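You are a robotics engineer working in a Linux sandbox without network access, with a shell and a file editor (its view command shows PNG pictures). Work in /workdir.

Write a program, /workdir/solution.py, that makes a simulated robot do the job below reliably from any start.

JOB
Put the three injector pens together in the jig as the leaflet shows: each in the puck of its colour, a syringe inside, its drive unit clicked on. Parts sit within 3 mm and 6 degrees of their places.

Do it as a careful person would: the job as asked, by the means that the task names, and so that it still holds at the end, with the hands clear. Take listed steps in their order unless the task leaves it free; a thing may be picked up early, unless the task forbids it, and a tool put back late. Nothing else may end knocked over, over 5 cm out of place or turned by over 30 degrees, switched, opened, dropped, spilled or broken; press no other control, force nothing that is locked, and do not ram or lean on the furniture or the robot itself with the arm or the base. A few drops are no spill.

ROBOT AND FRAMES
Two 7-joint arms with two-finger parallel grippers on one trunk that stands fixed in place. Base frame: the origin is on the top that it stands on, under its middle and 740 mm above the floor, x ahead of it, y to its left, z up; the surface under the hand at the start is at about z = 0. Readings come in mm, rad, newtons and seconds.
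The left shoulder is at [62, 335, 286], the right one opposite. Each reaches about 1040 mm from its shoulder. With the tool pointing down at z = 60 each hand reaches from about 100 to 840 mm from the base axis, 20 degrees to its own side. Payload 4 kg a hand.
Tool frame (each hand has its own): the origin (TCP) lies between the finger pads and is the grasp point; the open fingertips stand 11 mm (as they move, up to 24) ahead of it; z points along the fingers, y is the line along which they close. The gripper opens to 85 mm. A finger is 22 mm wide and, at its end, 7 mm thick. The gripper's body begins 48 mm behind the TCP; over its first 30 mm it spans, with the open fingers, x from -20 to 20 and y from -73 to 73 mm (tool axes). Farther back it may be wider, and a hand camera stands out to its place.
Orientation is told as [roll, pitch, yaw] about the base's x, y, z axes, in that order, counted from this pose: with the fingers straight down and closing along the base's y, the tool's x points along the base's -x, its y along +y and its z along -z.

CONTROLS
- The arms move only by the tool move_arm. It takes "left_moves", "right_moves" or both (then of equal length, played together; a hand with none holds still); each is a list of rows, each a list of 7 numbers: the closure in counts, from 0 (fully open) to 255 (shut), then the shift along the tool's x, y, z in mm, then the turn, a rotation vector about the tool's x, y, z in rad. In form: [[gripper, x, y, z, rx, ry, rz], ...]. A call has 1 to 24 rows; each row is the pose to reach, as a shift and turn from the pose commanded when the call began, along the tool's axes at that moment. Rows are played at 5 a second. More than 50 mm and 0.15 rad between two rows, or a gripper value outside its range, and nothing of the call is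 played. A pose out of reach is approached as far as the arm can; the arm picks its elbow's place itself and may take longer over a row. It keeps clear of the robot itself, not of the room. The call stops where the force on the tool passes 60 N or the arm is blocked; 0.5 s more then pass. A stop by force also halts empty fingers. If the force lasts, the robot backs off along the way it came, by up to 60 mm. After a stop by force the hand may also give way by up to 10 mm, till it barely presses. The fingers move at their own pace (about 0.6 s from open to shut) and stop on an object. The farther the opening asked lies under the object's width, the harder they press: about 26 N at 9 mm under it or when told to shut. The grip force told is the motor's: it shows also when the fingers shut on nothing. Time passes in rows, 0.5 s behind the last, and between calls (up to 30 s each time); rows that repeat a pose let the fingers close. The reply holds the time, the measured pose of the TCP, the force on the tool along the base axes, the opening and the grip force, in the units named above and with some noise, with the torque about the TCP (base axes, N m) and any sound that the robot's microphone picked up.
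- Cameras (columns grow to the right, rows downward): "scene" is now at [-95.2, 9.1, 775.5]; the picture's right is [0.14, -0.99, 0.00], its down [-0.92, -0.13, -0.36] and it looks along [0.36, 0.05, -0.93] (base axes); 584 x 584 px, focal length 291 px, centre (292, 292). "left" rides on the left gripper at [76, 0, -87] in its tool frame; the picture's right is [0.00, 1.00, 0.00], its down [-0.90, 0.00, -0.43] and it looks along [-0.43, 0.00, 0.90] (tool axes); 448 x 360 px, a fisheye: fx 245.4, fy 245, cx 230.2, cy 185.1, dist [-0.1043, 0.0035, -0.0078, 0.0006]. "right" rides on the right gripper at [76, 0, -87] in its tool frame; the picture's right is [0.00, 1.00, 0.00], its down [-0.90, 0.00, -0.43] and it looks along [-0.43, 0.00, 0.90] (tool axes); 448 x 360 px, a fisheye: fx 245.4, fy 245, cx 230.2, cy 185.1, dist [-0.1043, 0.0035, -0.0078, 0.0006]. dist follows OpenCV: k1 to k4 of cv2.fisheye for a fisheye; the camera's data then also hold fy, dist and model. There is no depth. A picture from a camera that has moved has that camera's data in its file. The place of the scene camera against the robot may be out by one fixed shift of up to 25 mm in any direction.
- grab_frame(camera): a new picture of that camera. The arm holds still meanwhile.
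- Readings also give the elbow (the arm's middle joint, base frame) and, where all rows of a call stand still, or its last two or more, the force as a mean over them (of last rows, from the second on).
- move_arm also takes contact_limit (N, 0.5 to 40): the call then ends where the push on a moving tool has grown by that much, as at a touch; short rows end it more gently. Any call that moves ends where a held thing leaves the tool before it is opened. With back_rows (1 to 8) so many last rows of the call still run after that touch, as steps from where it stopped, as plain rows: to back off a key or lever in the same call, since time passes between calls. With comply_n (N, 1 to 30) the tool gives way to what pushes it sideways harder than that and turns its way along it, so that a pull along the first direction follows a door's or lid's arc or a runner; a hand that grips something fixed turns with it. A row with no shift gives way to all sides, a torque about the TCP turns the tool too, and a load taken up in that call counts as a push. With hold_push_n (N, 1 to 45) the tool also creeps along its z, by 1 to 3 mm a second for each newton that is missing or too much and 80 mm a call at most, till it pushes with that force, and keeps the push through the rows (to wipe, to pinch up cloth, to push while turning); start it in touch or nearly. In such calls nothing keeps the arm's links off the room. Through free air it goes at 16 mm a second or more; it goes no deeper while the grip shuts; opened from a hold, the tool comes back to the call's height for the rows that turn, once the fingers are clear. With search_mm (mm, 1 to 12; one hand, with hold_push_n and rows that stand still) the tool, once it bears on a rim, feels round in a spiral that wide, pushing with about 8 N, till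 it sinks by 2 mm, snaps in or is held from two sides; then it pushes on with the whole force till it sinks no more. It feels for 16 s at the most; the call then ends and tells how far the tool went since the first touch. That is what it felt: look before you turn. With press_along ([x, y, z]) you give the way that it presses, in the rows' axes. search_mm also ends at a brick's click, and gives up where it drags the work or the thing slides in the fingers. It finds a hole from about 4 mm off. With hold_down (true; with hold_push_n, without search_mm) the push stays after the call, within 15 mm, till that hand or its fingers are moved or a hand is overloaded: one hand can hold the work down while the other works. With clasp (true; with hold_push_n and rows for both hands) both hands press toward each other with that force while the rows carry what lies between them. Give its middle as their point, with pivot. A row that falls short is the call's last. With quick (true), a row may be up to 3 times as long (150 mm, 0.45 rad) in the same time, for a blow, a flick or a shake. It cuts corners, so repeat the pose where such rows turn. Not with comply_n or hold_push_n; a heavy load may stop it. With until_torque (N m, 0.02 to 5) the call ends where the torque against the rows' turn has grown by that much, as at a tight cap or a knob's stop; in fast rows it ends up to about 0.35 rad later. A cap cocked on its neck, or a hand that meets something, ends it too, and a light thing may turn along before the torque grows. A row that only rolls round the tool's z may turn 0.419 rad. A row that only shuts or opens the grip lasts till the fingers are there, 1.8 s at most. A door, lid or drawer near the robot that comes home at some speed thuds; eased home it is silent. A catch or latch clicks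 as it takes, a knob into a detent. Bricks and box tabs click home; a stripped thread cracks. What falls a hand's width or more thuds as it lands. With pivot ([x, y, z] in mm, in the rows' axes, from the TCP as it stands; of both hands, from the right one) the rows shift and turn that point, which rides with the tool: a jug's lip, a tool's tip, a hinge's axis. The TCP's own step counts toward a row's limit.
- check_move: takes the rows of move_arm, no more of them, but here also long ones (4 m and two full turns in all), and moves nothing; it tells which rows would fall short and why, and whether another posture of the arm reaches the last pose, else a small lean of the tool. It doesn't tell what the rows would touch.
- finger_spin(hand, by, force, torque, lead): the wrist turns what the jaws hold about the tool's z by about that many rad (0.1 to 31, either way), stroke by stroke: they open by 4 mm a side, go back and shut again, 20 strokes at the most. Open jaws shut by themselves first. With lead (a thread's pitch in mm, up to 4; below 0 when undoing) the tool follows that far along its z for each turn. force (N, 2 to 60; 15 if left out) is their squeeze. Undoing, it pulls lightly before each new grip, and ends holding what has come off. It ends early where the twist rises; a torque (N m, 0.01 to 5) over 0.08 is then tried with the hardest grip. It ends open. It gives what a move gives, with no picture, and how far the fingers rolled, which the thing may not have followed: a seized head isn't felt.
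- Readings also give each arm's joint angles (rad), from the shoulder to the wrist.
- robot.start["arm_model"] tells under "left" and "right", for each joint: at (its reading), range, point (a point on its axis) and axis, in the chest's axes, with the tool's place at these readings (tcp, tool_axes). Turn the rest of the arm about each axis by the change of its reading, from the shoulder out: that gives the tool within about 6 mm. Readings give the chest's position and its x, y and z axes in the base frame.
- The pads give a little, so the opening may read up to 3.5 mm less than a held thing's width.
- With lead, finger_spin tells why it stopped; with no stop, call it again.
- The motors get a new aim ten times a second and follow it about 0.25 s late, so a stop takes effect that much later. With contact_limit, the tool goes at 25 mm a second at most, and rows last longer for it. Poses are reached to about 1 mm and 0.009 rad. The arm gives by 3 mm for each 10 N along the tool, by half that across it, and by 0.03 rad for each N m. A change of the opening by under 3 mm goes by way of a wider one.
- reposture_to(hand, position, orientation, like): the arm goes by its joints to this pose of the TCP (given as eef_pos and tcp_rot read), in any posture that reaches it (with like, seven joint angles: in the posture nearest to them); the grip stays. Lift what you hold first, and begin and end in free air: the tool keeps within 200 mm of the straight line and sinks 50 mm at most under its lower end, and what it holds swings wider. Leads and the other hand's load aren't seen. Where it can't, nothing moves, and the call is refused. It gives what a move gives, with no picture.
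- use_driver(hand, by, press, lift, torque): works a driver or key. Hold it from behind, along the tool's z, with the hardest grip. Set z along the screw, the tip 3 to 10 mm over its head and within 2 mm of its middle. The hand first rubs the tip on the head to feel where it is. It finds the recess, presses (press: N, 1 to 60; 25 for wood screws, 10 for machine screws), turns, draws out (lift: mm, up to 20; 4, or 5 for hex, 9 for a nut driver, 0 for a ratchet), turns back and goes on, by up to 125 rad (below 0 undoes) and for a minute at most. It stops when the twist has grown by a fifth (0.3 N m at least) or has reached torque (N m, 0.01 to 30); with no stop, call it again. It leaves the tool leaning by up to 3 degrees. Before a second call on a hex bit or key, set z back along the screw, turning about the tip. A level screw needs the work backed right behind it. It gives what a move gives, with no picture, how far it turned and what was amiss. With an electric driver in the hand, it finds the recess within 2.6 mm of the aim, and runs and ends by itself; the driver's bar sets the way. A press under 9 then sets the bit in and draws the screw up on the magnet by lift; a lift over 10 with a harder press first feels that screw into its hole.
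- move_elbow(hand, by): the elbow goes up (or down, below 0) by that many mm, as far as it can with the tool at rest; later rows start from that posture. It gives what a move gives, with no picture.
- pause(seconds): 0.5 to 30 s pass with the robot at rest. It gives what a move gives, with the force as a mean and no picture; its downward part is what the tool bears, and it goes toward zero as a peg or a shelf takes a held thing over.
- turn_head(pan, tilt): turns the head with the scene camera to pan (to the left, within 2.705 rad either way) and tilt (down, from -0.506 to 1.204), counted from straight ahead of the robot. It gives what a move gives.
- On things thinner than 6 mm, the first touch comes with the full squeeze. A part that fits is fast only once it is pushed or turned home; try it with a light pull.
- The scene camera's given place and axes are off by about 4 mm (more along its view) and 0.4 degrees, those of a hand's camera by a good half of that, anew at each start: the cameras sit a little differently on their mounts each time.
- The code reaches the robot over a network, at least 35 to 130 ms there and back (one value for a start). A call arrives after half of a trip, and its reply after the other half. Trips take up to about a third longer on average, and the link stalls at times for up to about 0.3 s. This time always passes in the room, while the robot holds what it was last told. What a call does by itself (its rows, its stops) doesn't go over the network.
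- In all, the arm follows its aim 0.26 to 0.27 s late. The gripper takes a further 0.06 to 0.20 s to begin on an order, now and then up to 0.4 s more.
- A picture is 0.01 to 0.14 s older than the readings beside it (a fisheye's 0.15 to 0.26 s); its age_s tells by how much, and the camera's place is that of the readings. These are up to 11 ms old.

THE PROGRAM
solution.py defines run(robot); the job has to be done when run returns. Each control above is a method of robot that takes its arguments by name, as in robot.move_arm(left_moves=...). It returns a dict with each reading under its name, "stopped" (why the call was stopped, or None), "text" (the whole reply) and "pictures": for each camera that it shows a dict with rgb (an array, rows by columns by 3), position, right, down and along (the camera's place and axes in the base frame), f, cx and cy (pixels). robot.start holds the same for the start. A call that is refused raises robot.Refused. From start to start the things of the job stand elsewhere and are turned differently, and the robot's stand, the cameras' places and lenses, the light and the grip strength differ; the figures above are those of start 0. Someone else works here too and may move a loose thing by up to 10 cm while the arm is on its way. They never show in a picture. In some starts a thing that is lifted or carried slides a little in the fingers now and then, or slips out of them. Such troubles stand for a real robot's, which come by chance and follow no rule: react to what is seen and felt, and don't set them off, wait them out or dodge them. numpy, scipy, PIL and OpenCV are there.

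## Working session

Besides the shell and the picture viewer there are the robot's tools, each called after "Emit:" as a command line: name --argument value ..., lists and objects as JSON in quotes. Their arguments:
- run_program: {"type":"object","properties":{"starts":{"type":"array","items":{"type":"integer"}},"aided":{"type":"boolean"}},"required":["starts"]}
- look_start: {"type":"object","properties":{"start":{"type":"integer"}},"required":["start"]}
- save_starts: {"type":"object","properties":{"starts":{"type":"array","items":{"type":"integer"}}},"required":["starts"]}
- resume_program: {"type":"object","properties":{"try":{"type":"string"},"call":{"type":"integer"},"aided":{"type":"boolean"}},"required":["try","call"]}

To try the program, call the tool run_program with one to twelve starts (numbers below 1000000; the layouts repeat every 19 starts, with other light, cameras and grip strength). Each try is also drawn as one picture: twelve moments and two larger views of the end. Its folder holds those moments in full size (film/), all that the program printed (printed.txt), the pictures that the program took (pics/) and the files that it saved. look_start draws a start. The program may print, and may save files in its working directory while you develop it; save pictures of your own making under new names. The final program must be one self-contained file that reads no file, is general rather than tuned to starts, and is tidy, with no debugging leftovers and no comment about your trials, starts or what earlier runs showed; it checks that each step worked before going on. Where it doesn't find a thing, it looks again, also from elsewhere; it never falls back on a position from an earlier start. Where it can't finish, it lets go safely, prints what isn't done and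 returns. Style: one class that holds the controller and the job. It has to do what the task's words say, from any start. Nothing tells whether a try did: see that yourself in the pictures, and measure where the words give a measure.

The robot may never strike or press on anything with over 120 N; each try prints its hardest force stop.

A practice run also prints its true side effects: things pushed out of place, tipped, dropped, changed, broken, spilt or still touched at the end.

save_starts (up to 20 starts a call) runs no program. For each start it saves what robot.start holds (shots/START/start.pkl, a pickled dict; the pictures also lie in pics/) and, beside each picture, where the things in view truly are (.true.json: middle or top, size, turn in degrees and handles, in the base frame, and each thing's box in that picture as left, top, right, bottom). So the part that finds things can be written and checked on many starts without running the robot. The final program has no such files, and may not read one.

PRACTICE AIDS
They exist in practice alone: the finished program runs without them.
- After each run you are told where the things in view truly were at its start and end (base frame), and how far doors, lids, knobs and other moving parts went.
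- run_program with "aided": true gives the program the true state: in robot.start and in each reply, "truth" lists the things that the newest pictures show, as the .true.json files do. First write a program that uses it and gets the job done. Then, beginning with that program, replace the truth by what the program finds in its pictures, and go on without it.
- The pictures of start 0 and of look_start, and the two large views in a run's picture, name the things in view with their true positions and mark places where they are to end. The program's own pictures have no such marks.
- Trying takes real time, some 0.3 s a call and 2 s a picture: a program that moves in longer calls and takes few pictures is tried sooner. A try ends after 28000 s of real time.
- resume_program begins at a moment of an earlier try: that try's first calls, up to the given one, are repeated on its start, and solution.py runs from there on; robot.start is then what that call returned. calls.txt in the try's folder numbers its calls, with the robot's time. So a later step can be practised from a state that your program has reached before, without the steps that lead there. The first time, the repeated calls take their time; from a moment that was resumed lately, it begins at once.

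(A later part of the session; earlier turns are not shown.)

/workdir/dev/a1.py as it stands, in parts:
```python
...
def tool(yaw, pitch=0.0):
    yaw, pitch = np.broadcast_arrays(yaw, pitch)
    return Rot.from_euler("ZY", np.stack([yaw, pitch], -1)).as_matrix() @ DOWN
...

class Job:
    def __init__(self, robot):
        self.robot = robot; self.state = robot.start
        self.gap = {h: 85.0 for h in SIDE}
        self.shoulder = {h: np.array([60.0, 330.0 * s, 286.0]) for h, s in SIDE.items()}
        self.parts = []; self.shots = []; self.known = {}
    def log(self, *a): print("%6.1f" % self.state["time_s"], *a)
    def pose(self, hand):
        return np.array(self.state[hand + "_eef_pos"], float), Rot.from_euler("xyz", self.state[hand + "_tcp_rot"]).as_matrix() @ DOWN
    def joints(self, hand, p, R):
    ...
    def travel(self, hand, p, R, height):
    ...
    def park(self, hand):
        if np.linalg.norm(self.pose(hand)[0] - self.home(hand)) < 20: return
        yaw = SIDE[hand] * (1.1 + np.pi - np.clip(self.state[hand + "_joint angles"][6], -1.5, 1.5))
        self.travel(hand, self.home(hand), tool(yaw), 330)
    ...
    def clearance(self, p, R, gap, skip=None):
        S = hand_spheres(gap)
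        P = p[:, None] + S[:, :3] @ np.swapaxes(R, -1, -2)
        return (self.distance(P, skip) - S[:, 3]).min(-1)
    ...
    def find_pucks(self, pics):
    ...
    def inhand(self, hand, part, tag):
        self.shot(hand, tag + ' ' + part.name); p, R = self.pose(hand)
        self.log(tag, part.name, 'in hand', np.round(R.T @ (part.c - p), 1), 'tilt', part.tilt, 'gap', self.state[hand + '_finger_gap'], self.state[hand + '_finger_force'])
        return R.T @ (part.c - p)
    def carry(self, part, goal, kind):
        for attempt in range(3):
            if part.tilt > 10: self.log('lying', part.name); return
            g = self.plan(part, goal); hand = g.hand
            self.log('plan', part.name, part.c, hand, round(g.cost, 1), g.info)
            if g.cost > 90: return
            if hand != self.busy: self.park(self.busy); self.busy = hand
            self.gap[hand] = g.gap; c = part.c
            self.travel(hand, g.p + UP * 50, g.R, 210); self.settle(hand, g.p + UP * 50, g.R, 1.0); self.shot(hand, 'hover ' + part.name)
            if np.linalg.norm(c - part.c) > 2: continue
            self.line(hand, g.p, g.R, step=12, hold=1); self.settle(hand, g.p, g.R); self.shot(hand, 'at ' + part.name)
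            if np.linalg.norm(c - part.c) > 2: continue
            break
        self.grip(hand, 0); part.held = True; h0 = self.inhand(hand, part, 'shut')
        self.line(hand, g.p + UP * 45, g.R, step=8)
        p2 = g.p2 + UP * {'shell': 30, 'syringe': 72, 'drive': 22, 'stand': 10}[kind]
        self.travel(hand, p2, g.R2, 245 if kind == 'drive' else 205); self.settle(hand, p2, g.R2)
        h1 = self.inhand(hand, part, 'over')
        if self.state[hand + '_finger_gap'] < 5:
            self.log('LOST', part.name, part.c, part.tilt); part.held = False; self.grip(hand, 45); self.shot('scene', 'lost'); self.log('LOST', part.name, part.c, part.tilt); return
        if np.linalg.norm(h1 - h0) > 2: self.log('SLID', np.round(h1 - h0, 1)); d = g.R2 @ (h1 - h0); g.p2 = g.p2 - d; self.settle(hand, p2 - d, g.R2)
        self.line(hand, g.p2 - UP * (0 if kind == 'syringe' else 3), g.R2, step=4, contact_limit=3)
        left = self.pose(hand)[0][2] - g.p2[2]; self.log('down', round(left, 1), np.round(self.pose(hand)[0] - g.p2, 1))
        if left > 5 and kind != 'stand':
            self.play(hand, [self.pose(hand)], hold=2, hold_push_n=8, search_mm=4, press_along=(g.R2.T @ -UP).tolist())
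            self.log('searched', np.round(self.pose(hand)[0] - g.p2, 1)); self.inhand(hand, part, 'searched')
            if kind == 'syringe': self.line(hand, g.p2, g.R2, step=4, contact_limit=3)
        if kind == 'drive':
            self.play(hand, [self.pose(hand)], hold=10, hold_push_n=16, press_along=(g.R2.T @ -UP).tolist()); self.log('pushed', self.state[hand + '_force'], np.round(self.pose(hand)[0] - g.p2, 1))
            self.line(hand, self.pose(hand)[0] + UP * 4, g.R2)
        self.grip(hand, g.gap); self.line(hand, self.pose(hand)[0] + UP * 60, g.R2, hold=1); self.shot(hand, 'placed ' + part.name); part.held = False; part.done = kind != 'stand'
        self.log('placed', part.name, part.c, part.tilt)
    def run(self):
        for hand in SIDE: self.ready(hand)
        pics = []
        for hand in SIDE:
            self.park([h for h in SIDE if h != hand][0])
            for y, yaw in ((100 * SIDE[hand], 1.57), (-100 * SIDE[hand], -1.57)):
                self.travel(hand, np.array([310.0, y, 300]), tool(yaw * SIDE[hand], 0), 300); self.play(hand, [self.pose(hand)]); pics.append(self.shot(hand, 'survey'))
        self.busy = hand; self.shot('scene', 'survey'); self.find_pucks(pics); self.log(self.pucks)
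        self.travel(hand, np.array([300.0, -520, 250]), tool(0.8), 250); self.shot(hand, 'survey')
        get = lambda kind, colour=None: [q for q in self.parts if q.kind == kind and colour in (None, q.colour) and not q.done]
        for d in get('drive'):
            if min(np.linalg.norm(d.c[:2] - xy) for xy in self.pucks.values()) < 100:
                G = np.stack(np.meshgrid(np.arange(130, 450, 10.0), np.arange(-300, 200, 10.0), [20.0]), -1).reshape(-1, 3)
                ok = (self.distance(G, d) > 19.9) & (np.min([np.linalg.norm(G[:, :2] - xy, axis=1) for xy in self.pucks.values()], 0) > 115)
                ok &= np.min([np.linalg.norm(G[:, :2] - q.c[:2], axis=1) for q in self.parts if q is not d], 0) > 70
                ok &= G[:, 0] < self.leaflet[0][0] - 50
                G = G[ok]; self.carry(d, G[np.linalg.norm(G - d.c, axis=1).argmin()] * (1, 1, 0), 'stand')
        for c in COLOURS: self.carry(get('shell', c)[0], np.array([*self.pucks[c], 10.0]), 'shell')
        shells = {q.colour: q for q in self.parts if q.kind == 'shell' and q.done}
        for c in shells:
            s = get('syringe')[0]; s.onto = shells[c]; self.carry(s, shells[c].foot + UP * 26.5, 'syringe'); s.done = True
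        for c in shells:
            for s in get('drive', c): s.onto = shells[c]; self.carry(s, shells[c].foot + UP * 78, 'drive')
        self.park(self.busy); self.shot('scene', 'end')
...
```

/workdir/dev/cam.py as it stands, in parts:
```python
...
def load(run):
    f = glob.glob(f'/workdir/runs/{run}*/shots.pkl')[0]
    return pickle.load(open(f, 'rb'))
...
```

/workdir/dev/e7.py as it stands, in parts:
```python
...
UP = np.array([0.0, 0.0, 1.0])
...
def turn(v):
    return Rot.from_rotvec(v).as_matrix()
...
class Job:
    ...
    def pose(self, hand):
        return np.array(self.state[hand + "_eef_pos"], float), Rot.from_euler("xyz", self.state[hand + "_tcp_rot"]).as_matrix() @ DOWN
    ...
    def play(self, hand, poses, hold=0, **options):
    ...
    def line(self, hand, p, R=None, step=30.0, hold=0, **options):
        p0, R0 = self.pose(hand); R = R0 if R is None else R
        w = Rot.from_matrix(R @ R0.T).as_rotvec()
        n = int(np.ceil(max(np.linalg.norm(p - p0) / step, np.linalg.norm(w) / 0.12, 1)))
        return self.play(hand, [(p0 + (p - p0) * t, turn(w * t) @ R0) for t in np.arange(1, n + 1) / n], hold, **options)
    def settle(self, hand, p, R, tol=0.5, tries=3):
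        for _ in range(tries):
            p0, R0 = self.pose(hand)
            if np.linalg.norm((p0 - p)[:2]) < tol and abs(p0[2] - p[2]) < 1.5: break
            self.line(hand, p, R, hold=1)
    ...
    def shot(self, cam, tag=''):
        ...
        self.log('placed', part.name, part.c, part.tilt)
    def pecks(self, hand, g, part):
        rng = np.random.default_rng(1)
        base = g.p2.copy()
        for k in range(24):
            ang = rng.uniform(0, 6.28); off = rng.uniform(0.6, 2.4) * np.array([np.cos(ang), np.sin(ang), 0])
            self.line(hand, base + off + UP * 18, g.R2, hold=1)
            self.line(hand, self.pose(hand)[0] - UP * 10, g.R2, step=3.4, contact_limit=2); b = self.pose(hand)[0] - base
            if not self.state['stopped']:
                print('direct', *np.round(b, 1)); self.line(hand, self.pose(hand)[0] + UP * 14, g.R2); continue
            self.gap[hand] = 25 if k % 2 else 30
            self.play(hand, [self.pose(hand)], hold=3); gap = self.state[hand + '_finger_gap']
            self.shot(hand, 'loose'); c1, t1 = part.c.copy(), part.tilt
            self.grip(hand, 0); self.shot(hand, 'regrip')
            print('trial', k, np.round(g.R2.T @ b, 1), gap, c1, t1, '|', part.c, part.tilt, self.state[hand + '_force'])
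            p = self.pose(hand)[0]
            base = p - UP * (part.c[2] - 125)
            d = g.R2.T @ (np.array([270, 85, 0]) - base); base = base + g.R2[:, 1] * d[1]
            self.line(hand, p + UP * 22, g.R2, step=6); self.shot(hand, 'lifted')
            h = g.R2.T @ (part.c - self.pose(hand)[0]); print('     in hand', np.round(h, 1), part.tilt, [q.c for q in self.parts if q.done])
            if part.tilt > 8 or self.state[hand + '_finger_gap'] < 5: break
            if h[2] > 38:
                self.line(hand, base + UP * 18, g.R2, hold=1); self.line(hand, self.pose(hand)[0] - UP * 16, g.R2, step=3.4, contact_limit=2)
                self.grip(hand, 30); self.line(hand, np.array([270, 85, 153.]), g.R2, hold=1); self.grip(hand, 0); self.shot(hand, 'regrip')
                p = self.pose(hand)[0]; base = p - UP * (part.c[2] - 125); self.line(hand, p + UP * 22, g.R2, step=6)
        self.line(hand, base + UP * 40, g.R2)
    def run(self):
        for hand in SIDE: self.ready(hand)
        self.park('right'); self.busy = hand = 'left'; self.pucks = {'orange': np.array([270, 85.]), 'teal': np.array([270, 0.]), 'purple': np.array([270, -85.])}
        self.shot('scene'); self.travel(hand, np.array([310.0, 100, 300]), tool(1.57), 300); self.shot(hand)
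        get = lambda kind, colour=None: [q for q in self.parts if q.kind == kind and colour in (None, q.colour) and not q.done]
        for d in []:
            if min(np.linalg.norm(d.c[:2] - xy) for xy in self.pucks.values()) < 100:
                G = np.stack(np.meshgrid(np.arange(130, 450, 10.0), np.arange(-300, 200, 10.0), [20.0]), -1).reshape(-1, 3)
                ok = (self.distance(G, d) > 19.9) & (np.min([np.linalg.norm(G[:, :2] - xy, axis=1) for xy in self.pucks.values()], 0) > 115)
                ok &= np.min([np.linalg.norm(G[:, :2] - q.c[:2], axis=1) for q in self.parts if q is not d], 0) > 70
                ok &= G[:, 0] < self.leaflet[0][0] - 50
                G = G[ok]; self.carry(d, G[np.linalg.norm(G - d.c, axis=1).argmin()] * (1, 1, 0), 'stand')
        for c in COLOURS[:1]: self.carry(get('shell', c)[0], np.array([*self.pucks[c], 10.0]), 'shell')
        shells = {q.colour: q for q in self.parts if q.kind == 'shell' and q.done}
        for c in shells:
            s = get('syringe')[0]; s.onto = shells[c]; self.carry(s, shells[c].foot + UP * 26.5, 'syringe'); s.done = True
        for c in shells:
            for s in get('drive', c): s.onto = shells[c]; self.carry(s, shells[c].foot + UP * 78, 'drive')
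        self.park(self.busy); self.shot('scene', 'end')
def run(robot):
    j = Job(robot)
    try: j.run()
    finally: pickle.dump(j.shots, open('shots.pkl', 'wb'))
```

Emit:
run_program --starts '[0]' --aided true

```text
start 0: the program ran to its end; ended at 176 s after 108 calls; force stops 0; side effects: none; picture: runs/013_start0/film.png
truly, at the start (base frame, mm): orange pen shell middle [286.0, 232.0, 57.0], turned 111.0 degrees; filled pen syringe middle [326.0, 322.0, 52.0], turned 111.0 degrees; teal pen shell middle [221.0, 206.0, 57.0], turned 111.0 degrees; filled pen syringe middle [261.0, 297.0, 52.0], turned 111.0 degrees; purple pen shell middle [352.0, 257.0, 57.0], turned 111.0 degrees; filled pen syringe middle [196.0, 271.0, 52.0], turned 111.0 degrees; orange drive unit middle [151.0, -21.0, 37.0], turned 106.0 degrees; teal drive unit middle [251.0, -147.0, 37.0], turned 139.0 degrees; purple drive unit middle [302.0, -98.0, 47.0], turned 151.0 degrees; leaflet middle [530.0, -5.0, 133.0], turned -92.0 degrees; drive unit board middle [300.0, -230.0, 12.0], turned -90.0 degrees; shell board middle [274.0, 264.0, 24.0], turned -69.0 degrees
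truly, at the end (base frame, mm): orange pen shell middle [269.0, 87.0, 55.0], turned 111.0 degrees; teal pen shell middle [221.0, 206.0, 57.0], turned 111.0 degrees; filled pen syringe middle [261.0, 297.0, 52.0], turned 111.0 degrees; purple pen shell middle [352.0, 257.0, 57.0], turned 111.0 degrees; filled pen syringe middle [196.0, 272.0, 52.0], turned 111.0 degrees; orange drive unit middle [260.0, 103.0, 129.0], turned 78.0 degrees; teal drive unit middle [251.0, -147.0, 37.0], turned 139.0 degrees; purple drive unit middle [302.0, -98.0, 47.0], turned 151.0 degrees; spacer sleeve middle [205.0, -795.0, 35.0], turned 90.0 degrees; spacer sleeve middle [260.0, -795.0, 35.0], turned 90.0 degrees; spacer sleeve middle [205.0, -855.0, 35.0], turned 90.0 degrees; spacer sleeve middle [260.0, -855.0, 35.0], turned 90.0 degrees; spacer board middle [150.0, -825.0, 16.0], turned -90.0 degrees
   5.1 ready left [-0.497, 0.033, 0.129, 1.592, -0.009, 1.515, -1.478] [-0.61  0.04  0.    1.59  0.    1.52 -1.49]
  10.7 ready right [-0.478, 0.033, 0.143, 1.592, -0.002, 1.515, 1.52] [-0.61  0.04  0.    1.59 -0.    1.52  1.51]
  23.3 plan orange pen shell [286. 232.  57.] right 0.7 [  0. 340. 340.  26.  19.]
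  51.0 shut orange pen shell in hand [-1.1 -0.4 19.6] tilt 0 gap 20.9 25.9
  57.0 over orange pen shell in hand [-1.  -0.  19.4] tilt 0 gap 20.9 26.0
  59.1 down 8.7 [ 0.6 -0.3  8.7]
  76.7    >> the right tool went since the first touch: [0.2, -0.7, -1.2]
  76.7 searched [ 0.5 -0.5 -1.6]
  76.7 searched orange pen shell in hand [-0.6 -0.4 18.4] tilt 3 gap 20.9 25.3
  79.7 placed orange pen shell [270.  85.  55.] 0
  79.7 plan filled pen syringe [326. 322.  52.] left 1.3 [  0. 130.  80.  31.  70.]
 103.2 shut filled pen syringe in hand [-0.5  0.1 50.5] tilt 0 gap 14.5 26.1
 108.2 over filled pen syringe in hand [ 1.1 -0.3 49.8] tilt 2 gap 14.1 25.9
 112.6 down -0.6 [ 0.6 -0.5 -0.6]
 115.0 placed filled pen syringe [270.  84.  62.] 0
 115.0 plan orange drive unit [151. -21.  37.] left 0.0 [  0.  70. 100.  29.  33.]
 126.5 shut orange drive unit in hand [ 0.2  0.2 27.8] tilt 0 gap 20.8 25.9
 132.9 over orange drive unit in hand [ 0.2  0.6 28.1] tilt 0 gap 20.8 26.0
trial 0 [  0.1   1.9 -13.7] 29.8 [270.  85. 126.] 0 | [269.  85. 127.] 1 [-1.4, 0.9, -0.4]
     in hand [ 0.1  0.  39.9] 1 [array([270.,  85.,  55.]), array([270.,  85.,  62.])]
trial 1 [ -2.5  -3.2 -14.5] 25.0 [270.  85. 126.] 0 | [271.  85. 127.] 1 [-0.7, 0.7, 1.0]
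     in hand [ 3.2  0.4 38.1] 1 [array([270.,  85.,  55.]), array([270.,  85.,  62.])]
trial 2 [ -1.7   0.9 -14.3] 29.7 [260. 103. 129.] 27 | [260. 103. 129.] 27 [-0.5, 1.0, 0.4]
     in hand [-17.1   5.   58.9] 27 [array([269.,  87.,  55.]), array([268.,  88.,  62.])]
```

```bash
cd /workdir/dev; python - <<'E'
s=open('e7.py').read()
a=s.index("    def pecks("); b=s.index("    def run(self)")
s=s[:a]+'''    def pecks(self, hand, g, part):
        rng = np.random.default_rng(1)
        T = np.array([270, 85, 100.]); foot = np.array([0, 0, 65.0]); R0 = g.R2
        self.line(hand, g.p2 + np.array([5, 0, 20]), R0, hold=1); self.line(hand, self.pose(hand)[0] - UP * 10, R0, step=3.4, contact_limit=2)
        foot[2] = self.pose(hand)[0][2] - 102; print('foot', foot)
        self.line(hand, g.p2 + UP * 22, R0)
        for k in range(28):
            theta = np.radians([14, 20, 26, 32][k % 4])
            ang = rng.uniform(0, 6.28); off = rng.uniform(0.5, 2.0) * np.array([np.cos(ang), np.sin(ang), 0])
            b = rng.uniform(2.2, 4.0); d = np.array([np.cos(b), np.sin(b), 0])
            L = foot + R0.T @ d * 8.7
            def at(out, z, t):
                R = turn(np.cross(UP, d) * t) @ R0
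                return T + off + d * (8.3 + out) + UP * z - R @ L, R
            def where():
                p, R = self.pose(hand); v = p + R @ L - T
                return np.round([v @ d - 8.3, v @ np.cross(UP, d), v[2]], 1)
            self.line(hand, *at(3.5, 5, theta), hold=1); self.settle(hand, *at(3.5, 5, theta), tol=0.8, tries=1)
            self.line(hand, *at(3.5, -3, theta), step=3, contact_limit=2); w1 = where(); s1 = bool(self.state['stopped'])
            z = w1[2] + 0.6 if s1 else -3
            self.play(hand, [at(o, z, theta) for o in (2, 0, -1.5, -3)], hold=1, contact_limit=4); w2 = where(); s2 = bool(self.state['stopped'])
            if k < 4: self.shot(hand, 'hook')
            n = int(np.ceil(theta / 0.05))
            self.play(hand, [at(-3, z + (-3.5 - z) * t, theta * (1 - t)) for t in np.arange(1, n + 1) / n], hold=1, contact_limit=4); w3 = where(); s3 = bool(self.state['stopped'])
            self.line(hand, *at(0, -9, 0), step=2, contact_limit=3); w4 = where(); s4 = bool(self.state['stopped'])
            print(k, round(np.degrees(theta)), np.round([off @ d, off @ np.cross(UP, d)], 1), w1, int(s1), w2, int(s2), w3, int(s3), w4, int(s4), 'OK' if w4[2] < -6 else 'FAIL')
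            self.line(hand, self.pose(hand)[0] + UP * 18, R0, step=5)
        self.shot(hand, 'last'); print(R0.T @ (part.c - self.pose(hand)[0]), part.tilt)
'''+s[b:]
open('e8.py','w').write(s)
E
cat cam.py e8.py > ../solution.py
```

```text
(no output)
```

Emit:
run_program --starts '[0]' --aided true

```text
start 0: the program ran to its end; ended at 409 s after 261 calls; force stops 0; side effects: sp drive0 is still touched; picture: runs/014_start0/film.png
truly, at the start (base frame, mm): orange pen shell middle [286.0, 232.0, 57.0], turned 111.0 degrees; filled pen syringe middle [326.0, 322.0, 52.0], turned 111.0 degrees; teal pen shell middle [221.0, 206.0, 57.0], turned 111.0 degrees; filled pen syringe middle [261.0, 297.0, 52.0], turned 111.0 degrees; purple pen shell middle [352.0, 257.0, 57.0], turned 111.0 degrees; filled pen syringe middle [196.0, 271.0, 52.0], turned 111.0 degrees; orange drive unit middle [151.0, -21.0, 37.0], turned 106.0 degrees; teal drive unit middle [251.0, -147.0, 37.0], turned 139.0 degrees; purple drive unit middle [302.0, -98.0, 47.0], turned 151.0 degrees; leaflet middle [530.0, -5.0, 133.0], turned -92.0 degrees; drive unit board middle [300.0, -230.0, 12.0], turned -90.0 degrees; shell board middle [274.0, 264.0, 24.0], turned -69.0 degrees
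truly, at the end (base frame, mm): orange pen shell middle [270.0, 85.0, 55.0], turned 103.0 degrees; filled pen syringe middle [270.0, 85.0, 62.0], turned 43.0 degrees; teal pen shell middle [221.0, 206.0, 57.0], turned 111.0 degrees; filled pen syringe middle [261.0, 297.0, 52.0], turned 111.0 degrees; purple pen shell middle [351.0, 257.0, 57.0], turned 111.0 degrees; filled pen syringe middle [196.0, 272.0, 52.0], turned 111.0 degrees; orange drive unit middle [227.0, 657.0, 299.0], turned -107.0 degrees; teal drive unit middle [251.0, -147.0, 37.0], turned 139.0 degrees; purple drive unit middle [302.0, -98.0, 47.0], turned 151.0 degrees; spacer sleeve middle [205.0, -795.0, 35.0], turned 90.0 degrees; spacer sleeve middle [260.0, -795.0, 35.0], turned 90.0 degrees; spacer sleeve middle [205.0, -855.0, 35.0], turned 90.0 degrees; spacer sleeve middle [260.0, -855.0, 35.0], turned 90.0 degrees; spacer board middle [150.0, -825.0, 16.0], turned -90.0 degrees
 [ 0.5 -0.4 -7. ] 1 OK
11 32 [0.7 1.2] [ 4.4  1.  -2.2] 1 [-2.8  2.1 -0.5] 0 [-1.   0.8 -3.9] 0 [ 0.8  1.6 -7. ] 1 OK
12 14 [-1.2 -0.5] [ 2.1 -1.4 -0.5] 1 [-4.8  0.9 -0.3] 0 [-4.5 -1.3 -3.8] 0 [-2.4 -0.1 -6.5] 1 OK
13 20 [-1.4  0.3] [0.9 0.2 3.3] 1 [-4.2  0.5  3.8] 0 [-4.1 -0.2  4.4] 1 [-3.2  1.3  4.1] 1 FAIL
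14 26 [0.9 0. ] [ 4.6  0.8 -0.8] 1 [-1.5  0.8 -0.7] 0 [-2.6 -1.1 -2.7] 0 [ 0.2 -0.1 -6.8] 1 OK
15 32 [ 1.2 -0.4] [ 4.  -0.  -2.4] 0 [-1.9 -0.4 -3.7] 0 [-2.2 -0.9 -3.9] 0 [ 1.   0.3 -7. ] 1 OK
16 14 [-1.4 -1. ] [ 1.7 -2.5  5. ] 1 [-3.6 -1.4  5.9] 0 [-3.9 -0.5  5.7] 1 [-2.6  0.1  5.6] 1 FAIL
17 20 [0.2 0.8] [ 3.3  0.5 -2.3] 1 [-2.8  0.3 -0.4] 0 [-2.9  1.6 -2.8] 0 [ 0.   0.5 -7.1] 1 OK
18 26 [-0.5 -0.4] [ 1.6 -1.9 -2.2] 0 [-3.1  0.5 -3.7] 0 [-3.2 -0.6 -2.9] 0 [-0.7  0.2 -6.9] 1 OK
19 32 [-1.3  1.3] [ 2.5  1.7 -2.7] 0 [-3.2  0.1 -3.6] 0 [-3.7  0.9 -3.5] 1 [-3.6  1.2 -3.8] 1 FAIL
20 14 [-0.  -0.5] [ 2.9 -0.1  2.2] 1 [-1.2 -2.1  2.9] 0 [-3.7  0.9  2.9] 1 [ 0.1  1.2 -6.9] 1 OK
21 20 [-0.4  1.7] [ 2.5  0.2 -1.2] 1 [-4.2  1.5 -1.3] 0 [-3.   1.6 -1.9] 0 [-0.9  2.4 -6.8] 1 OK
22 26 [-1.  -1.1] [ 1.7 -2.1 -2.5] 0 [-3.2 -0.6 -3.4] 0 [-4.7 -1.2 -4.1] 0 [-1.8  0.1 -6.4] 1 OK
23 32 [-0.7  0.1] [ 2.9 -0.5 -2.6] 0 [-2.5  0.8 -3.2] 1 [-4.5 -0.3 -2.9] 0 [-2.1  0.1 -6.4] 1 OK
24 14 [-0.8  0.8] [2.3 1.3 1.5] 1 [-3.2 -0.6  2. ] 0 [-4.7  0.5 -3.1] 0 [-1.6  1.5 -6.8] 1 OK
25 20 [-1.3  0.8] [1.5 0.2 3.3] 1 [-3.7  2.4  4.2] 0 [-4.3  0.2  4.2] 1 [-2.9  0.9  4.1] 1 FAIL
26 26 [-0.4  1.8] [ 3.9  1.2 -0.6] 1 [-3.2  2.5 -0.2] 0 [-3.9  1.  -4.1] 0 [-2.1  2.3 -6.8] 1 OK
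 392.2    >> left hand out of reach, approached as far as the arm can: row 5 (row 5: joint 4 at its end (1 is at the shoulder); short by 10.0 mm and 0.14 rad)
 393.0    >> left hand out of reach, approached as far as the arm can: row 1 (row 1: joint 4 at its end (1 is at the shoulder); short by 6.0 mm and 0.07 rad)
 394.1    >> left hand out of reach, approached as far as the arm can: row 2 (row 2: joint 4 at its end (1 is at the shoulder); short by 5.0 mm and 0.035 rad)
 394.8    >> left hand out of reach, approached as far as the arm can: row 1 (row 1: joint 4 at its end (1 is at the shoulder); short by 15.0 mm and 0.14 rad)
 395.8    >> left hand out of reach, approached as far as the arm can: row 1 (row 1: joint 4 at its end (1 is at the shoulder); short by 10.0 mm and 0.087 rad)
27 32 [ 0.8 -1.4] [ 3.6 -1.2  5.4] 0 [ 3.6 -1.4  5.3] 0 [ 3.3 -1.   5.3] 0 [ 0.4  0.5 -7.1] 1 OK
[-1.60471391 -0.689125   30.6       ] 1
```

```bash
cd /workdir; sed -n 10,40p runs/014*/printed.txt
```

```text
  90.9 over filled pen syringe in hand [-0.5 -0.2 49.9] tilt 1 gap 13.7 26.2
  95.3 down 1.5 [-1.  -1.1  1.5]
  97.8 placed filled pen syringe [271.  85.  62.] 0
  97.8 plan orange drive unit [151. -21.  37.] left 0.0 [  0.  70. 100.  29.  32.]
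 107.9 shut orange drive unit in hand [ 0.5 -0.5 27.6] tilt 0 gap 20.9 26.1
 116.2 over orange drive unit in hand [ 0.2 -0.1 27.5] tilt 1 gap 20.9 26.2
foot [ 0.   0.  64.3]
0 14 [1.4 1.3] [ 4.   1.9 -0.5] 1 [-0.7  2.2  0.3] 1 [-2.1  1.3  0.4] 1 [-1.4  1.2  0.2] 1 FAIL
1 20 [-1.   0.1] [ 4.5  0.  -2.4] 0 [-4.1 -0.2 -3.9] 0 [-3.   1.3 -4.1] 0 [-2.1 -0.5 -8.5] 0 OK
2 26 [-0.5  1. ] [ 4.   1.8 -2.8] 1 [-4.4  1.  -2.3] 0 [-3.5  1.7 -3.3] 0 [-0.5  0.8 -9.6] 0 OK
3 32 [-1.6 -0.2] [ 2.7 -1.  -1.8] 0 [-5.1  0.8 -2.9] 0 [-5.2 -0.3 -3.8] 0 [-2.1 -1.4 -9.4] 0 OK
4 14 [ 1.3 -1.1] [ 4.1 -2.  -0.4] 1 [-1.  -0.6  0.6] 0 [-1.6 -1.2  0.6] 1 [-0.5 -1.1  0.4] 1 FAIL
5 20 [ 0.7 -0.1] [ 4.2  0.1 -2.4] 0 [ 1.5  0.8 -2.4] 1 [ 0.   1.2 -2.7] 1 [ 0.7 -0.1 -7.7] 0 OK
6 26 [-0.6 -0.7] [ 2.3 -0.7 -2.3] 0 [-3.2 -1.4 -3.8] 0 [-3.5  0.2 -3.6] 0 [-0.6 -0.4 -7.1] 1 OK
7 32 [-0.7 -1. ] [ 3.1 -2.4 -1.8] 0 [-2.8 -0.8 -2.8] 0 [-4.2 -0.4 -3. ] 1 [-2.2  0.8 -3.8] 1 FAIL
8 14 [-1.5  0.4] [ 1.6  0.8 -3.3] 0 [-4.   0.2 -2.7] 0 [-4.7  0.2 -3.7] 0 [-1.9  0.3 -7. ] 1 OK
9 20 [-0.4 -0.6] [ 2.3  0.2 -2.9] 1 [-2.4 -1.7 -1. ] 0 [-4.8 -0.5 -3.3] 0 [ 0.1  0.1 -7.1] 1 OK
10 26 [ 0.7 -0.1] [ 3.5 -0.6 -1. ] 1 [-1.6 -0.1  1.1] 0 [-2.7 -0.1 -4.1] 0 [ 0.5 -0.4 -7. ] 1 OK
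11 32 [0.7 1.2] [ 4.4  1.  -2.2] 1 [-2.8  2.1 -0.5] 0 [-1.   0.8 -3.9] 0 [ 0.8  1.6 -7. ] 1 OK
12 14 [-1.2 -0.5] [ 2.1 -1.4 -0.5] 1 [-4.8  0.9 -0.3] 0 [-4.5 -1.3 -3.8] 0 [-2.4 -0.1 -6.5] 1 OK
13 20 [-1.4  0.3] [0.9 0.2 3.3] 1 [-4.2  0.5  3.8] 0 [-4.1 -0.2  4.4] 1 [-3.2  1.3  4.1] 1 FAIL
14 26 [0.9 0. ] [ 4.6  0.8 -0.8] 1 [-1.5  0.8 -0.7] 0 [-2.6 -1.1 -2.7] 0 [ 0.2 -0.1 -6.8] 1 OK
15 32 [ 1.2 -0.4] [ 4.  -0.  -2.4] 0 [-1.9 -0.4 -3.7] 0 [-2.2 -0.9 -3.9] 0 [ 1.   0.3 -7. ] 1 OK
16 14 [-1.4 -1. ] [ 1.7 -2.5  5. ] 1 [-3.6 -1.4  5.9] 0 [-3.9 -0.5  5.7] 1 [-2.6  0.1  5.6] 1 FAIL
17 20 [0.2 0.8] [ 3.3  0.5 -2.3] 1 [-2.8  0.3 -0.4] 0 [-2.9  1.6 -2.8] 0 [ 0.   0.5 -7.1] 1 OK
18 26 [-0.5 -0.4] [ 1.6 -1.9 -2.2] 0 [-3.1  0.5 -3.7] 0 [-3.2 -0.6 -2.9] 0 [-0.7  0.2 -6.9] 1 OK
19 32 [-1.3  1.3] [ 2.5  1.7 -2.7] 0 [-3.2  0.1 -3.6] 0 [-3.7  0.9 -3.5] 1 [-3.6  1.2 -3.8] 1 FAIL
20 14 [-0.  -0.5] [ 2.9 -0.1  2.2] 1 [-1.2 -2.1  2.9] 0 [-3.7  0.9  2.9] 1 [ 0.1  1.2 -6.9] 1 OK
21 20 [-0.4  1.7] [ 2.5  0.2 -1.2] 1 [-4.2  1.5 -1.3] 0 [-3.   1.6 -1.9] 0 [-0.9  2.4 -6.8] 1 OK
22 26 [-1.  -1.1] [ 1.7 -2.1 -2.5] 0 [-3.2 -0.6 -3.4] 0 [-4.7 -1.2 -4.1] 0 [-1.8  0.1 -6.4] 1 OK
23 32 [-0.7  0.1] [ 2.9 -0.5 -2.6] 0 [-2.5  0.8 -3.2] 1 [-4.5 -0.3 -2.9] 0 [-2.1  0.1 -6.4] 1 OK
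```

```bash
cd /workdir; python - <<'E'
import json,glob,numpy as np
for n in range(19):
    T={}
    for f in sorted(glob.glob(f'shots/{n}/pics/*.true.json')):
        d=json.load(open(f))
        for t in (d if isinstance(d,list) else d.get('things',d.get('truth'))):
            if abs(t['centre'][1])<620: T[t['name']+str(t['centre'])]=t
    if n in (3,7): print([t for t in T.values() if 'drive unit' in t['name'] and t.get('tilt',0)>20])
    print(n,[(t['name'][0],*map(int,t['centre']),int(t['tilt'])) for t in T.values() if t['name'].endswith('drive unit')],[(t['name'][:2],*map(int,t['centre'][:2]),int(t['yaw'])) for t in T.values() if 'board' in t['name'] or 'leaf' in t['name']])
E
```

```text
0 [('o', 151, -21, 37, 0), ('t', 251, -147, 37, 0), ('p', 302, -98, 47, 0)] [('le', 530, -5, -92), ('dr', 300, -230, -90), ('sh', 274, 264, -69)]
1 [('o', 484, -145, 37, 0), ('t', 375, -91, 47, 0), ('p', 303, -204, 37, 0)] [('sh', 298, 212, -62), ('dr', 400, -280, -90), ('le', 627, -55, -88)]
2 [('o', 228, -122, 37, 0), ('t', 405, -147, 37, 0), ('p', 388, -232, 37, 0)] [('le', 575, -108, -89), ('sh', 324, 177, -121), ('dr', 350, -330, -90)]
[{'name': 'orange drive unit', 'centre': [417.0, -321.0, 10.0], 'size': [21.0, 21.0, 74.0], 'yaw': -160.0, 'tilt': 90, 'foot_top_z': [-2.0, 22.0], 'box': [375, 248, 395, 257]}]
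3 [('o', 417, -321, 10, 90), ('t', 337, 55, 47, 0), ('p', 242, 84, 37, 0)] [('le', 580, -36, -90), ('sh', 305, 287, -99), ('dr', 309, -237, -93)]
4 [('o', 308, -49, 47, 0), ('t', 239, 26, 37, 0), ('p', 271, -239, 49, 0)] [('le', 485, 138, -90), ('sh', 244, 214, -63), ('dr', 238, -254, -119)]
5 [('o', 303, -180, 49, 0), ('t', 307, -96, 37, 0), ('p', 350, -4, 37, 0)] [('le', 484, 0, -90), ('dr', 219, -196, -90), ('sh', 233, 243, -83)]
6 [('o', 293, -251, 49, 0), ('t', 351, -248, 37, 0), ('p', 344, 16, 37, 0)] [('le', 519, 100, -86), ('sh', 282, 287, -94), ('dr', 208, -220, -103)]
[{'name': 'purple drive unit', 'centre': [317.0, -115.0, 16.0], 'size': [21.0, 21.0, 74.0], 'yaw': -152.0, 'tilt': 100, 'foot_top_z': [-3.0, 35.0], 'box': [308, 282, 330, 289]}]
7 [('o', 426, -234, 49, 0), ('t', 497, 150, 37, 0), ('p', 317, -115, 16, 100)] [('sh', 270, 267, -68), ('dr', 376, -196, -96), ('le', 626, 64, -90)]
8 [('o', 265, -216, 37, 0), ('t', 402, 54, 37, 0), ('p', 323, -254, 10, 90)] [('le', 529, -50, -90), ('sh', 285, 248, -60), ('dr', 288, -327, -98)]
9 [('o', 397, -91, 10, 90), ('t', 251, -61, 37, 0), ('p', 248, -309, 37, 0)] [('le', 577, 72, -87), ('dr', 350, -230, -90), ('sh', 312, 274, -60)]
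10 [('o', 181, -233, 37, 0), ('t', 401, -254, 37, 0), ('p', 236, -219, 37, 0)] [('le', 560, -14, -94), ('dr', 350, -330, -90), ('sh', 274, 185, -65)]
11 [('o', 222, -11, 47, 0), ('t', 270, -348, 37, 0), ('p', 297, -80, 37, 0)] [('le', 473, -78, -89), ('dr', 250, -280, -90), ('sh', 245, 255, -75)]
12 [('o', 185, -144, 37, 0), ('t', 340, 27, 47, 0), ('p', 190, -253, 37, 0)] [('dr', 350, -230, -90), ('le', 562, 85, -86), ('sh', 242, 245, -75)]
13 [('o', 372, -392, 37, 0), ('t', 289, -7, 37, 0), ('p', 167, -192, 37, 0)] [('le', 470, -87, -90), ('dr', 250, -330, -90)]
14 [('o', 273, -185, 37, 0), ('t', 355, -362, 49, 0), ('p', 358, -211, 37, 0)] [('le', 595, -120, -91), ('sh', 335, 220, -88), ('dr', 322, -317, -112)]
15 [('o', 144, -278, 37, 0), ('t', 329, 49, 37, 0), ('p', 336, -151, 37, 0)] [('le', 522, -28, -89), ('sh', 260, 273, -77), ('dr', 300, -230, -90)]
16 [('o', 355, -150, 37, 0), ('t', 168, -447, 37, 0), ('p', 283, -110, 47, 0)] [('le', 524, -133, -89), ('sh', 264, 130, -63), ('dr', 300, -380, -90)]
17 [('o', 371, -161, 37, 0), ('t', 417, 81, 37, 0), ('p', 322, -313, 37, 0)] [('le', 578, -76, -88), ('sh', 293, 284, -104), ('dr', 350, -230, -90)]
18 [('o', 246, -93, 47, 0), ('t', 242, -9, 47, 0), ('p', 378, -136, 37, 0)] [('le', 525, 10, -89), ('sh', 247, 220, -89), ('dr', 300, -280, -90)]
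```

```bash
cd /workdir/dev; python - <<'E'
s=open('a1.py').read()
a=s.index("        pics = []"); b=s.index("        get = lambda")
s=s[:a]+'''        self.busy = 'right'; self.survey(True)
'''+s[b:]
s=s.replace("    def run(self):",'''    def survey(self, first=False):
        pics = []
        for hand, ys in (('left', (380, 130, -100)), ('right', (-450, -200, 30))):
            if hand != self.busy: self.park(self.busy); self.busy = hand
            self.gap[hand] = 0
            for y in ys:
                self.travel(hand, np.array([300.0, y, 300]), tool(np.pi, 0.26), 300); self.play(hand, [self.pose(hand)], hold=1); pics.append(self.shot(hand, 'survey'))
            if first:
                self.find_pucks(pics); self.log(self.pucks)
                az = np.arctan2(*(self.pucks['teal'] - self.shoulder[hand][:2])[::-1])
                for rel, dist in ((3.14, 330), (1.6, 260), (3.14, 240), (4.7, 260)):
                    R = tool(az + rel); p = np.array([*self.pucks['teal'], 34]) - R @ (np.array([76, 0, -87]) + dist * np.array([-0.43, 0, 0.9]))
                    self.travel(hand, p, R, 180); self.play(hand, [self.pose(hand)], hold=1); self.shot(hand, 'calib')
    def hook(self, hand, g, foot, T):
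        R0 = g.R2; best = None
        for b in np.arange(0, 6.28, 0.5236):
            d = np.array([np.cos(b), np.sin(b), 0]); R = turn(np.cross(UP, d) * 0.49) @ R0; p = T - R @ foot
            c = min(self.joints(hand, p, R)[1], 1) + min(self.clearance(p[None], R[None], 21.0, self.part)[0], 30) / 20 - R[2, 2]
            if best is None or c > best[0]: best = (c, d)
        d = best[1]; L = foot + R0.T @ d * 8.7; theta = 0.49
        def at(out, z, t):
            R = turn(np.cross(UP, d) * t) @ R0
            return T + d * (8.3 + out) + UP * z - R @ L, R
        def where():
            p, R = self.pose(hand); v = p + R @ L - T
            return np.round([v @ d - 8.3, v @ np.cross(UP, d), v[2]], 1)
        self.play(hand, [at(4, 10, theta * t) for t in (0, .2, .4, .6, .8, 1)], hold=1); self.settle(hand, *at(4, 10, theta), tol=0.8, tries=1)
        self.line(hand, *at(4, -3.5, theta), step=3, contact_limit=2); w1 = where(); s1 = bool(self.state['stopped'])
        z = w1[2] + 0.6 if s1 else -3.5
        self.play(hand, [at(o, z, theta) for o in (2, 0, -1.5, -3)], hold=1, contact_limit=4); w2 = where(); s2 = bool(self.state['stopped'])
        self.play(hand, [at(-3, z + (-3.5 - z) * t, theta * (1 - t)) for t in np.arange(1, 11) / 10], hold=1, contact_limit=4); w3 = where(); s3 = bool(self.state['stopped'])
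        self.line(hand, *at(0, -13, 0), step=2, contact_limit=4); w4 = where(); s4 = bool(self.state['stopped'])
        self.log('hook', w1, int(s1), w2, int(s2), w3, int(s3), w4, int(s4))
    def run(self):''')
s=s.replace("""        self.line(hand, g.p2 - UP * (0 if kind == 'syringe' else 3), g.R2, step=4, contact_limit=3)
""","""        self.part = part
        if kind == 'drive': self.hook(hand, g, h1 * (1, 0, 1) - g.R2.T @ UP * 37, goal + UP * 12)
        else: self.line(hand, g.p2 - UP * (0 if kind == 'syringe' else 3), g.R2, step=4, contact_limit=3)
""")
s=s.replace("if left > 5 and kind != 'stand':","if left > 5 and kind in ('shell', 'syringe'):")
s=s.replace("""self.log('lying', part.name); return""","""self.log('lying', part.name); return self.around(part)""")
s=s.replace("""self.shot('scene', 'lost'); self.log('LOST', part.name, part.c, part.tilt); return""","""self.survey(); self.log('LOST', part.name, part.c, part.tilt); return self.around(part)""")
s=s.replace("    def carry(self",'''    def around(self, part):
        hand = 'left' if (0 < part.c[1] < 150 or part.c[1] < -330 and part.c[0] < 250) or part.c[1] >= 150 and part.c[0] > 280 else 'right'
        if hand != self.busy: self.park(self.busy); self.busy = hand
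        az = np.arctan2(*(part.c[:2] - self.shoulder[hand][:2])[::-1]); self.gap[hand] = 45
        for rel in (1.6, 3.14, 4.7):
            R = tool(az + rel); p = part.c - R @ (np.array([76, 0, -87]) + 250 * np.array([-0.43, 0, 0.9]))
            if self.clearance(p[None], R[None], 45.)[0] > 10:
                self.travel(hand, p, R, 200); self.play(hand, [self.pose(hand)], hold=1); self.shot(hand, 'around ' + part.name)
    def carry(self''')
s=s.replace("""        self.line(hand, g.p + UP * 45, g.R, step=8)
""","""        self.line(hand, g.p + UP * 45, g.R, step=8, hold=1); self.inhand(hand, part, 'lifted')
""")
s=s.replace("self.gap[hand] = g.gap; c = part.c\n","""self.gap[hand] = g.gap; c = part.c
            if attempt == 0 and part.kind != 'x': self.travel(hand, g.p + UP * 110, g.R, 210); self.play(hand, [self.pose(hand)]); self.shot(hand, 'high ' + part.name)
            if np.linalg.norm(c - part.c) > 2: continue
""").replace("self.travel(hand, g.p + UP * 50, g.R, 210); self.settle","self.travel(hand, g.p + UP * 50, g.R, 0 if attempt == 0 else 210); self.settle")
s=s.replace("""def log(self, *a): print("%6.1f" % self.state["time_s"], *a)""","""def log(self, *a): print("%6.1f" % self.state["time_s"], *a, file=LOG, flush=True)""")
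s=s.replace("class Job:","LOG = open('log.txt', 'w')\nclass Job:")
open('a2.py','w').write(s)
E
cat cam.py a2.py > ../solution.py
```

```text
(no output)
```

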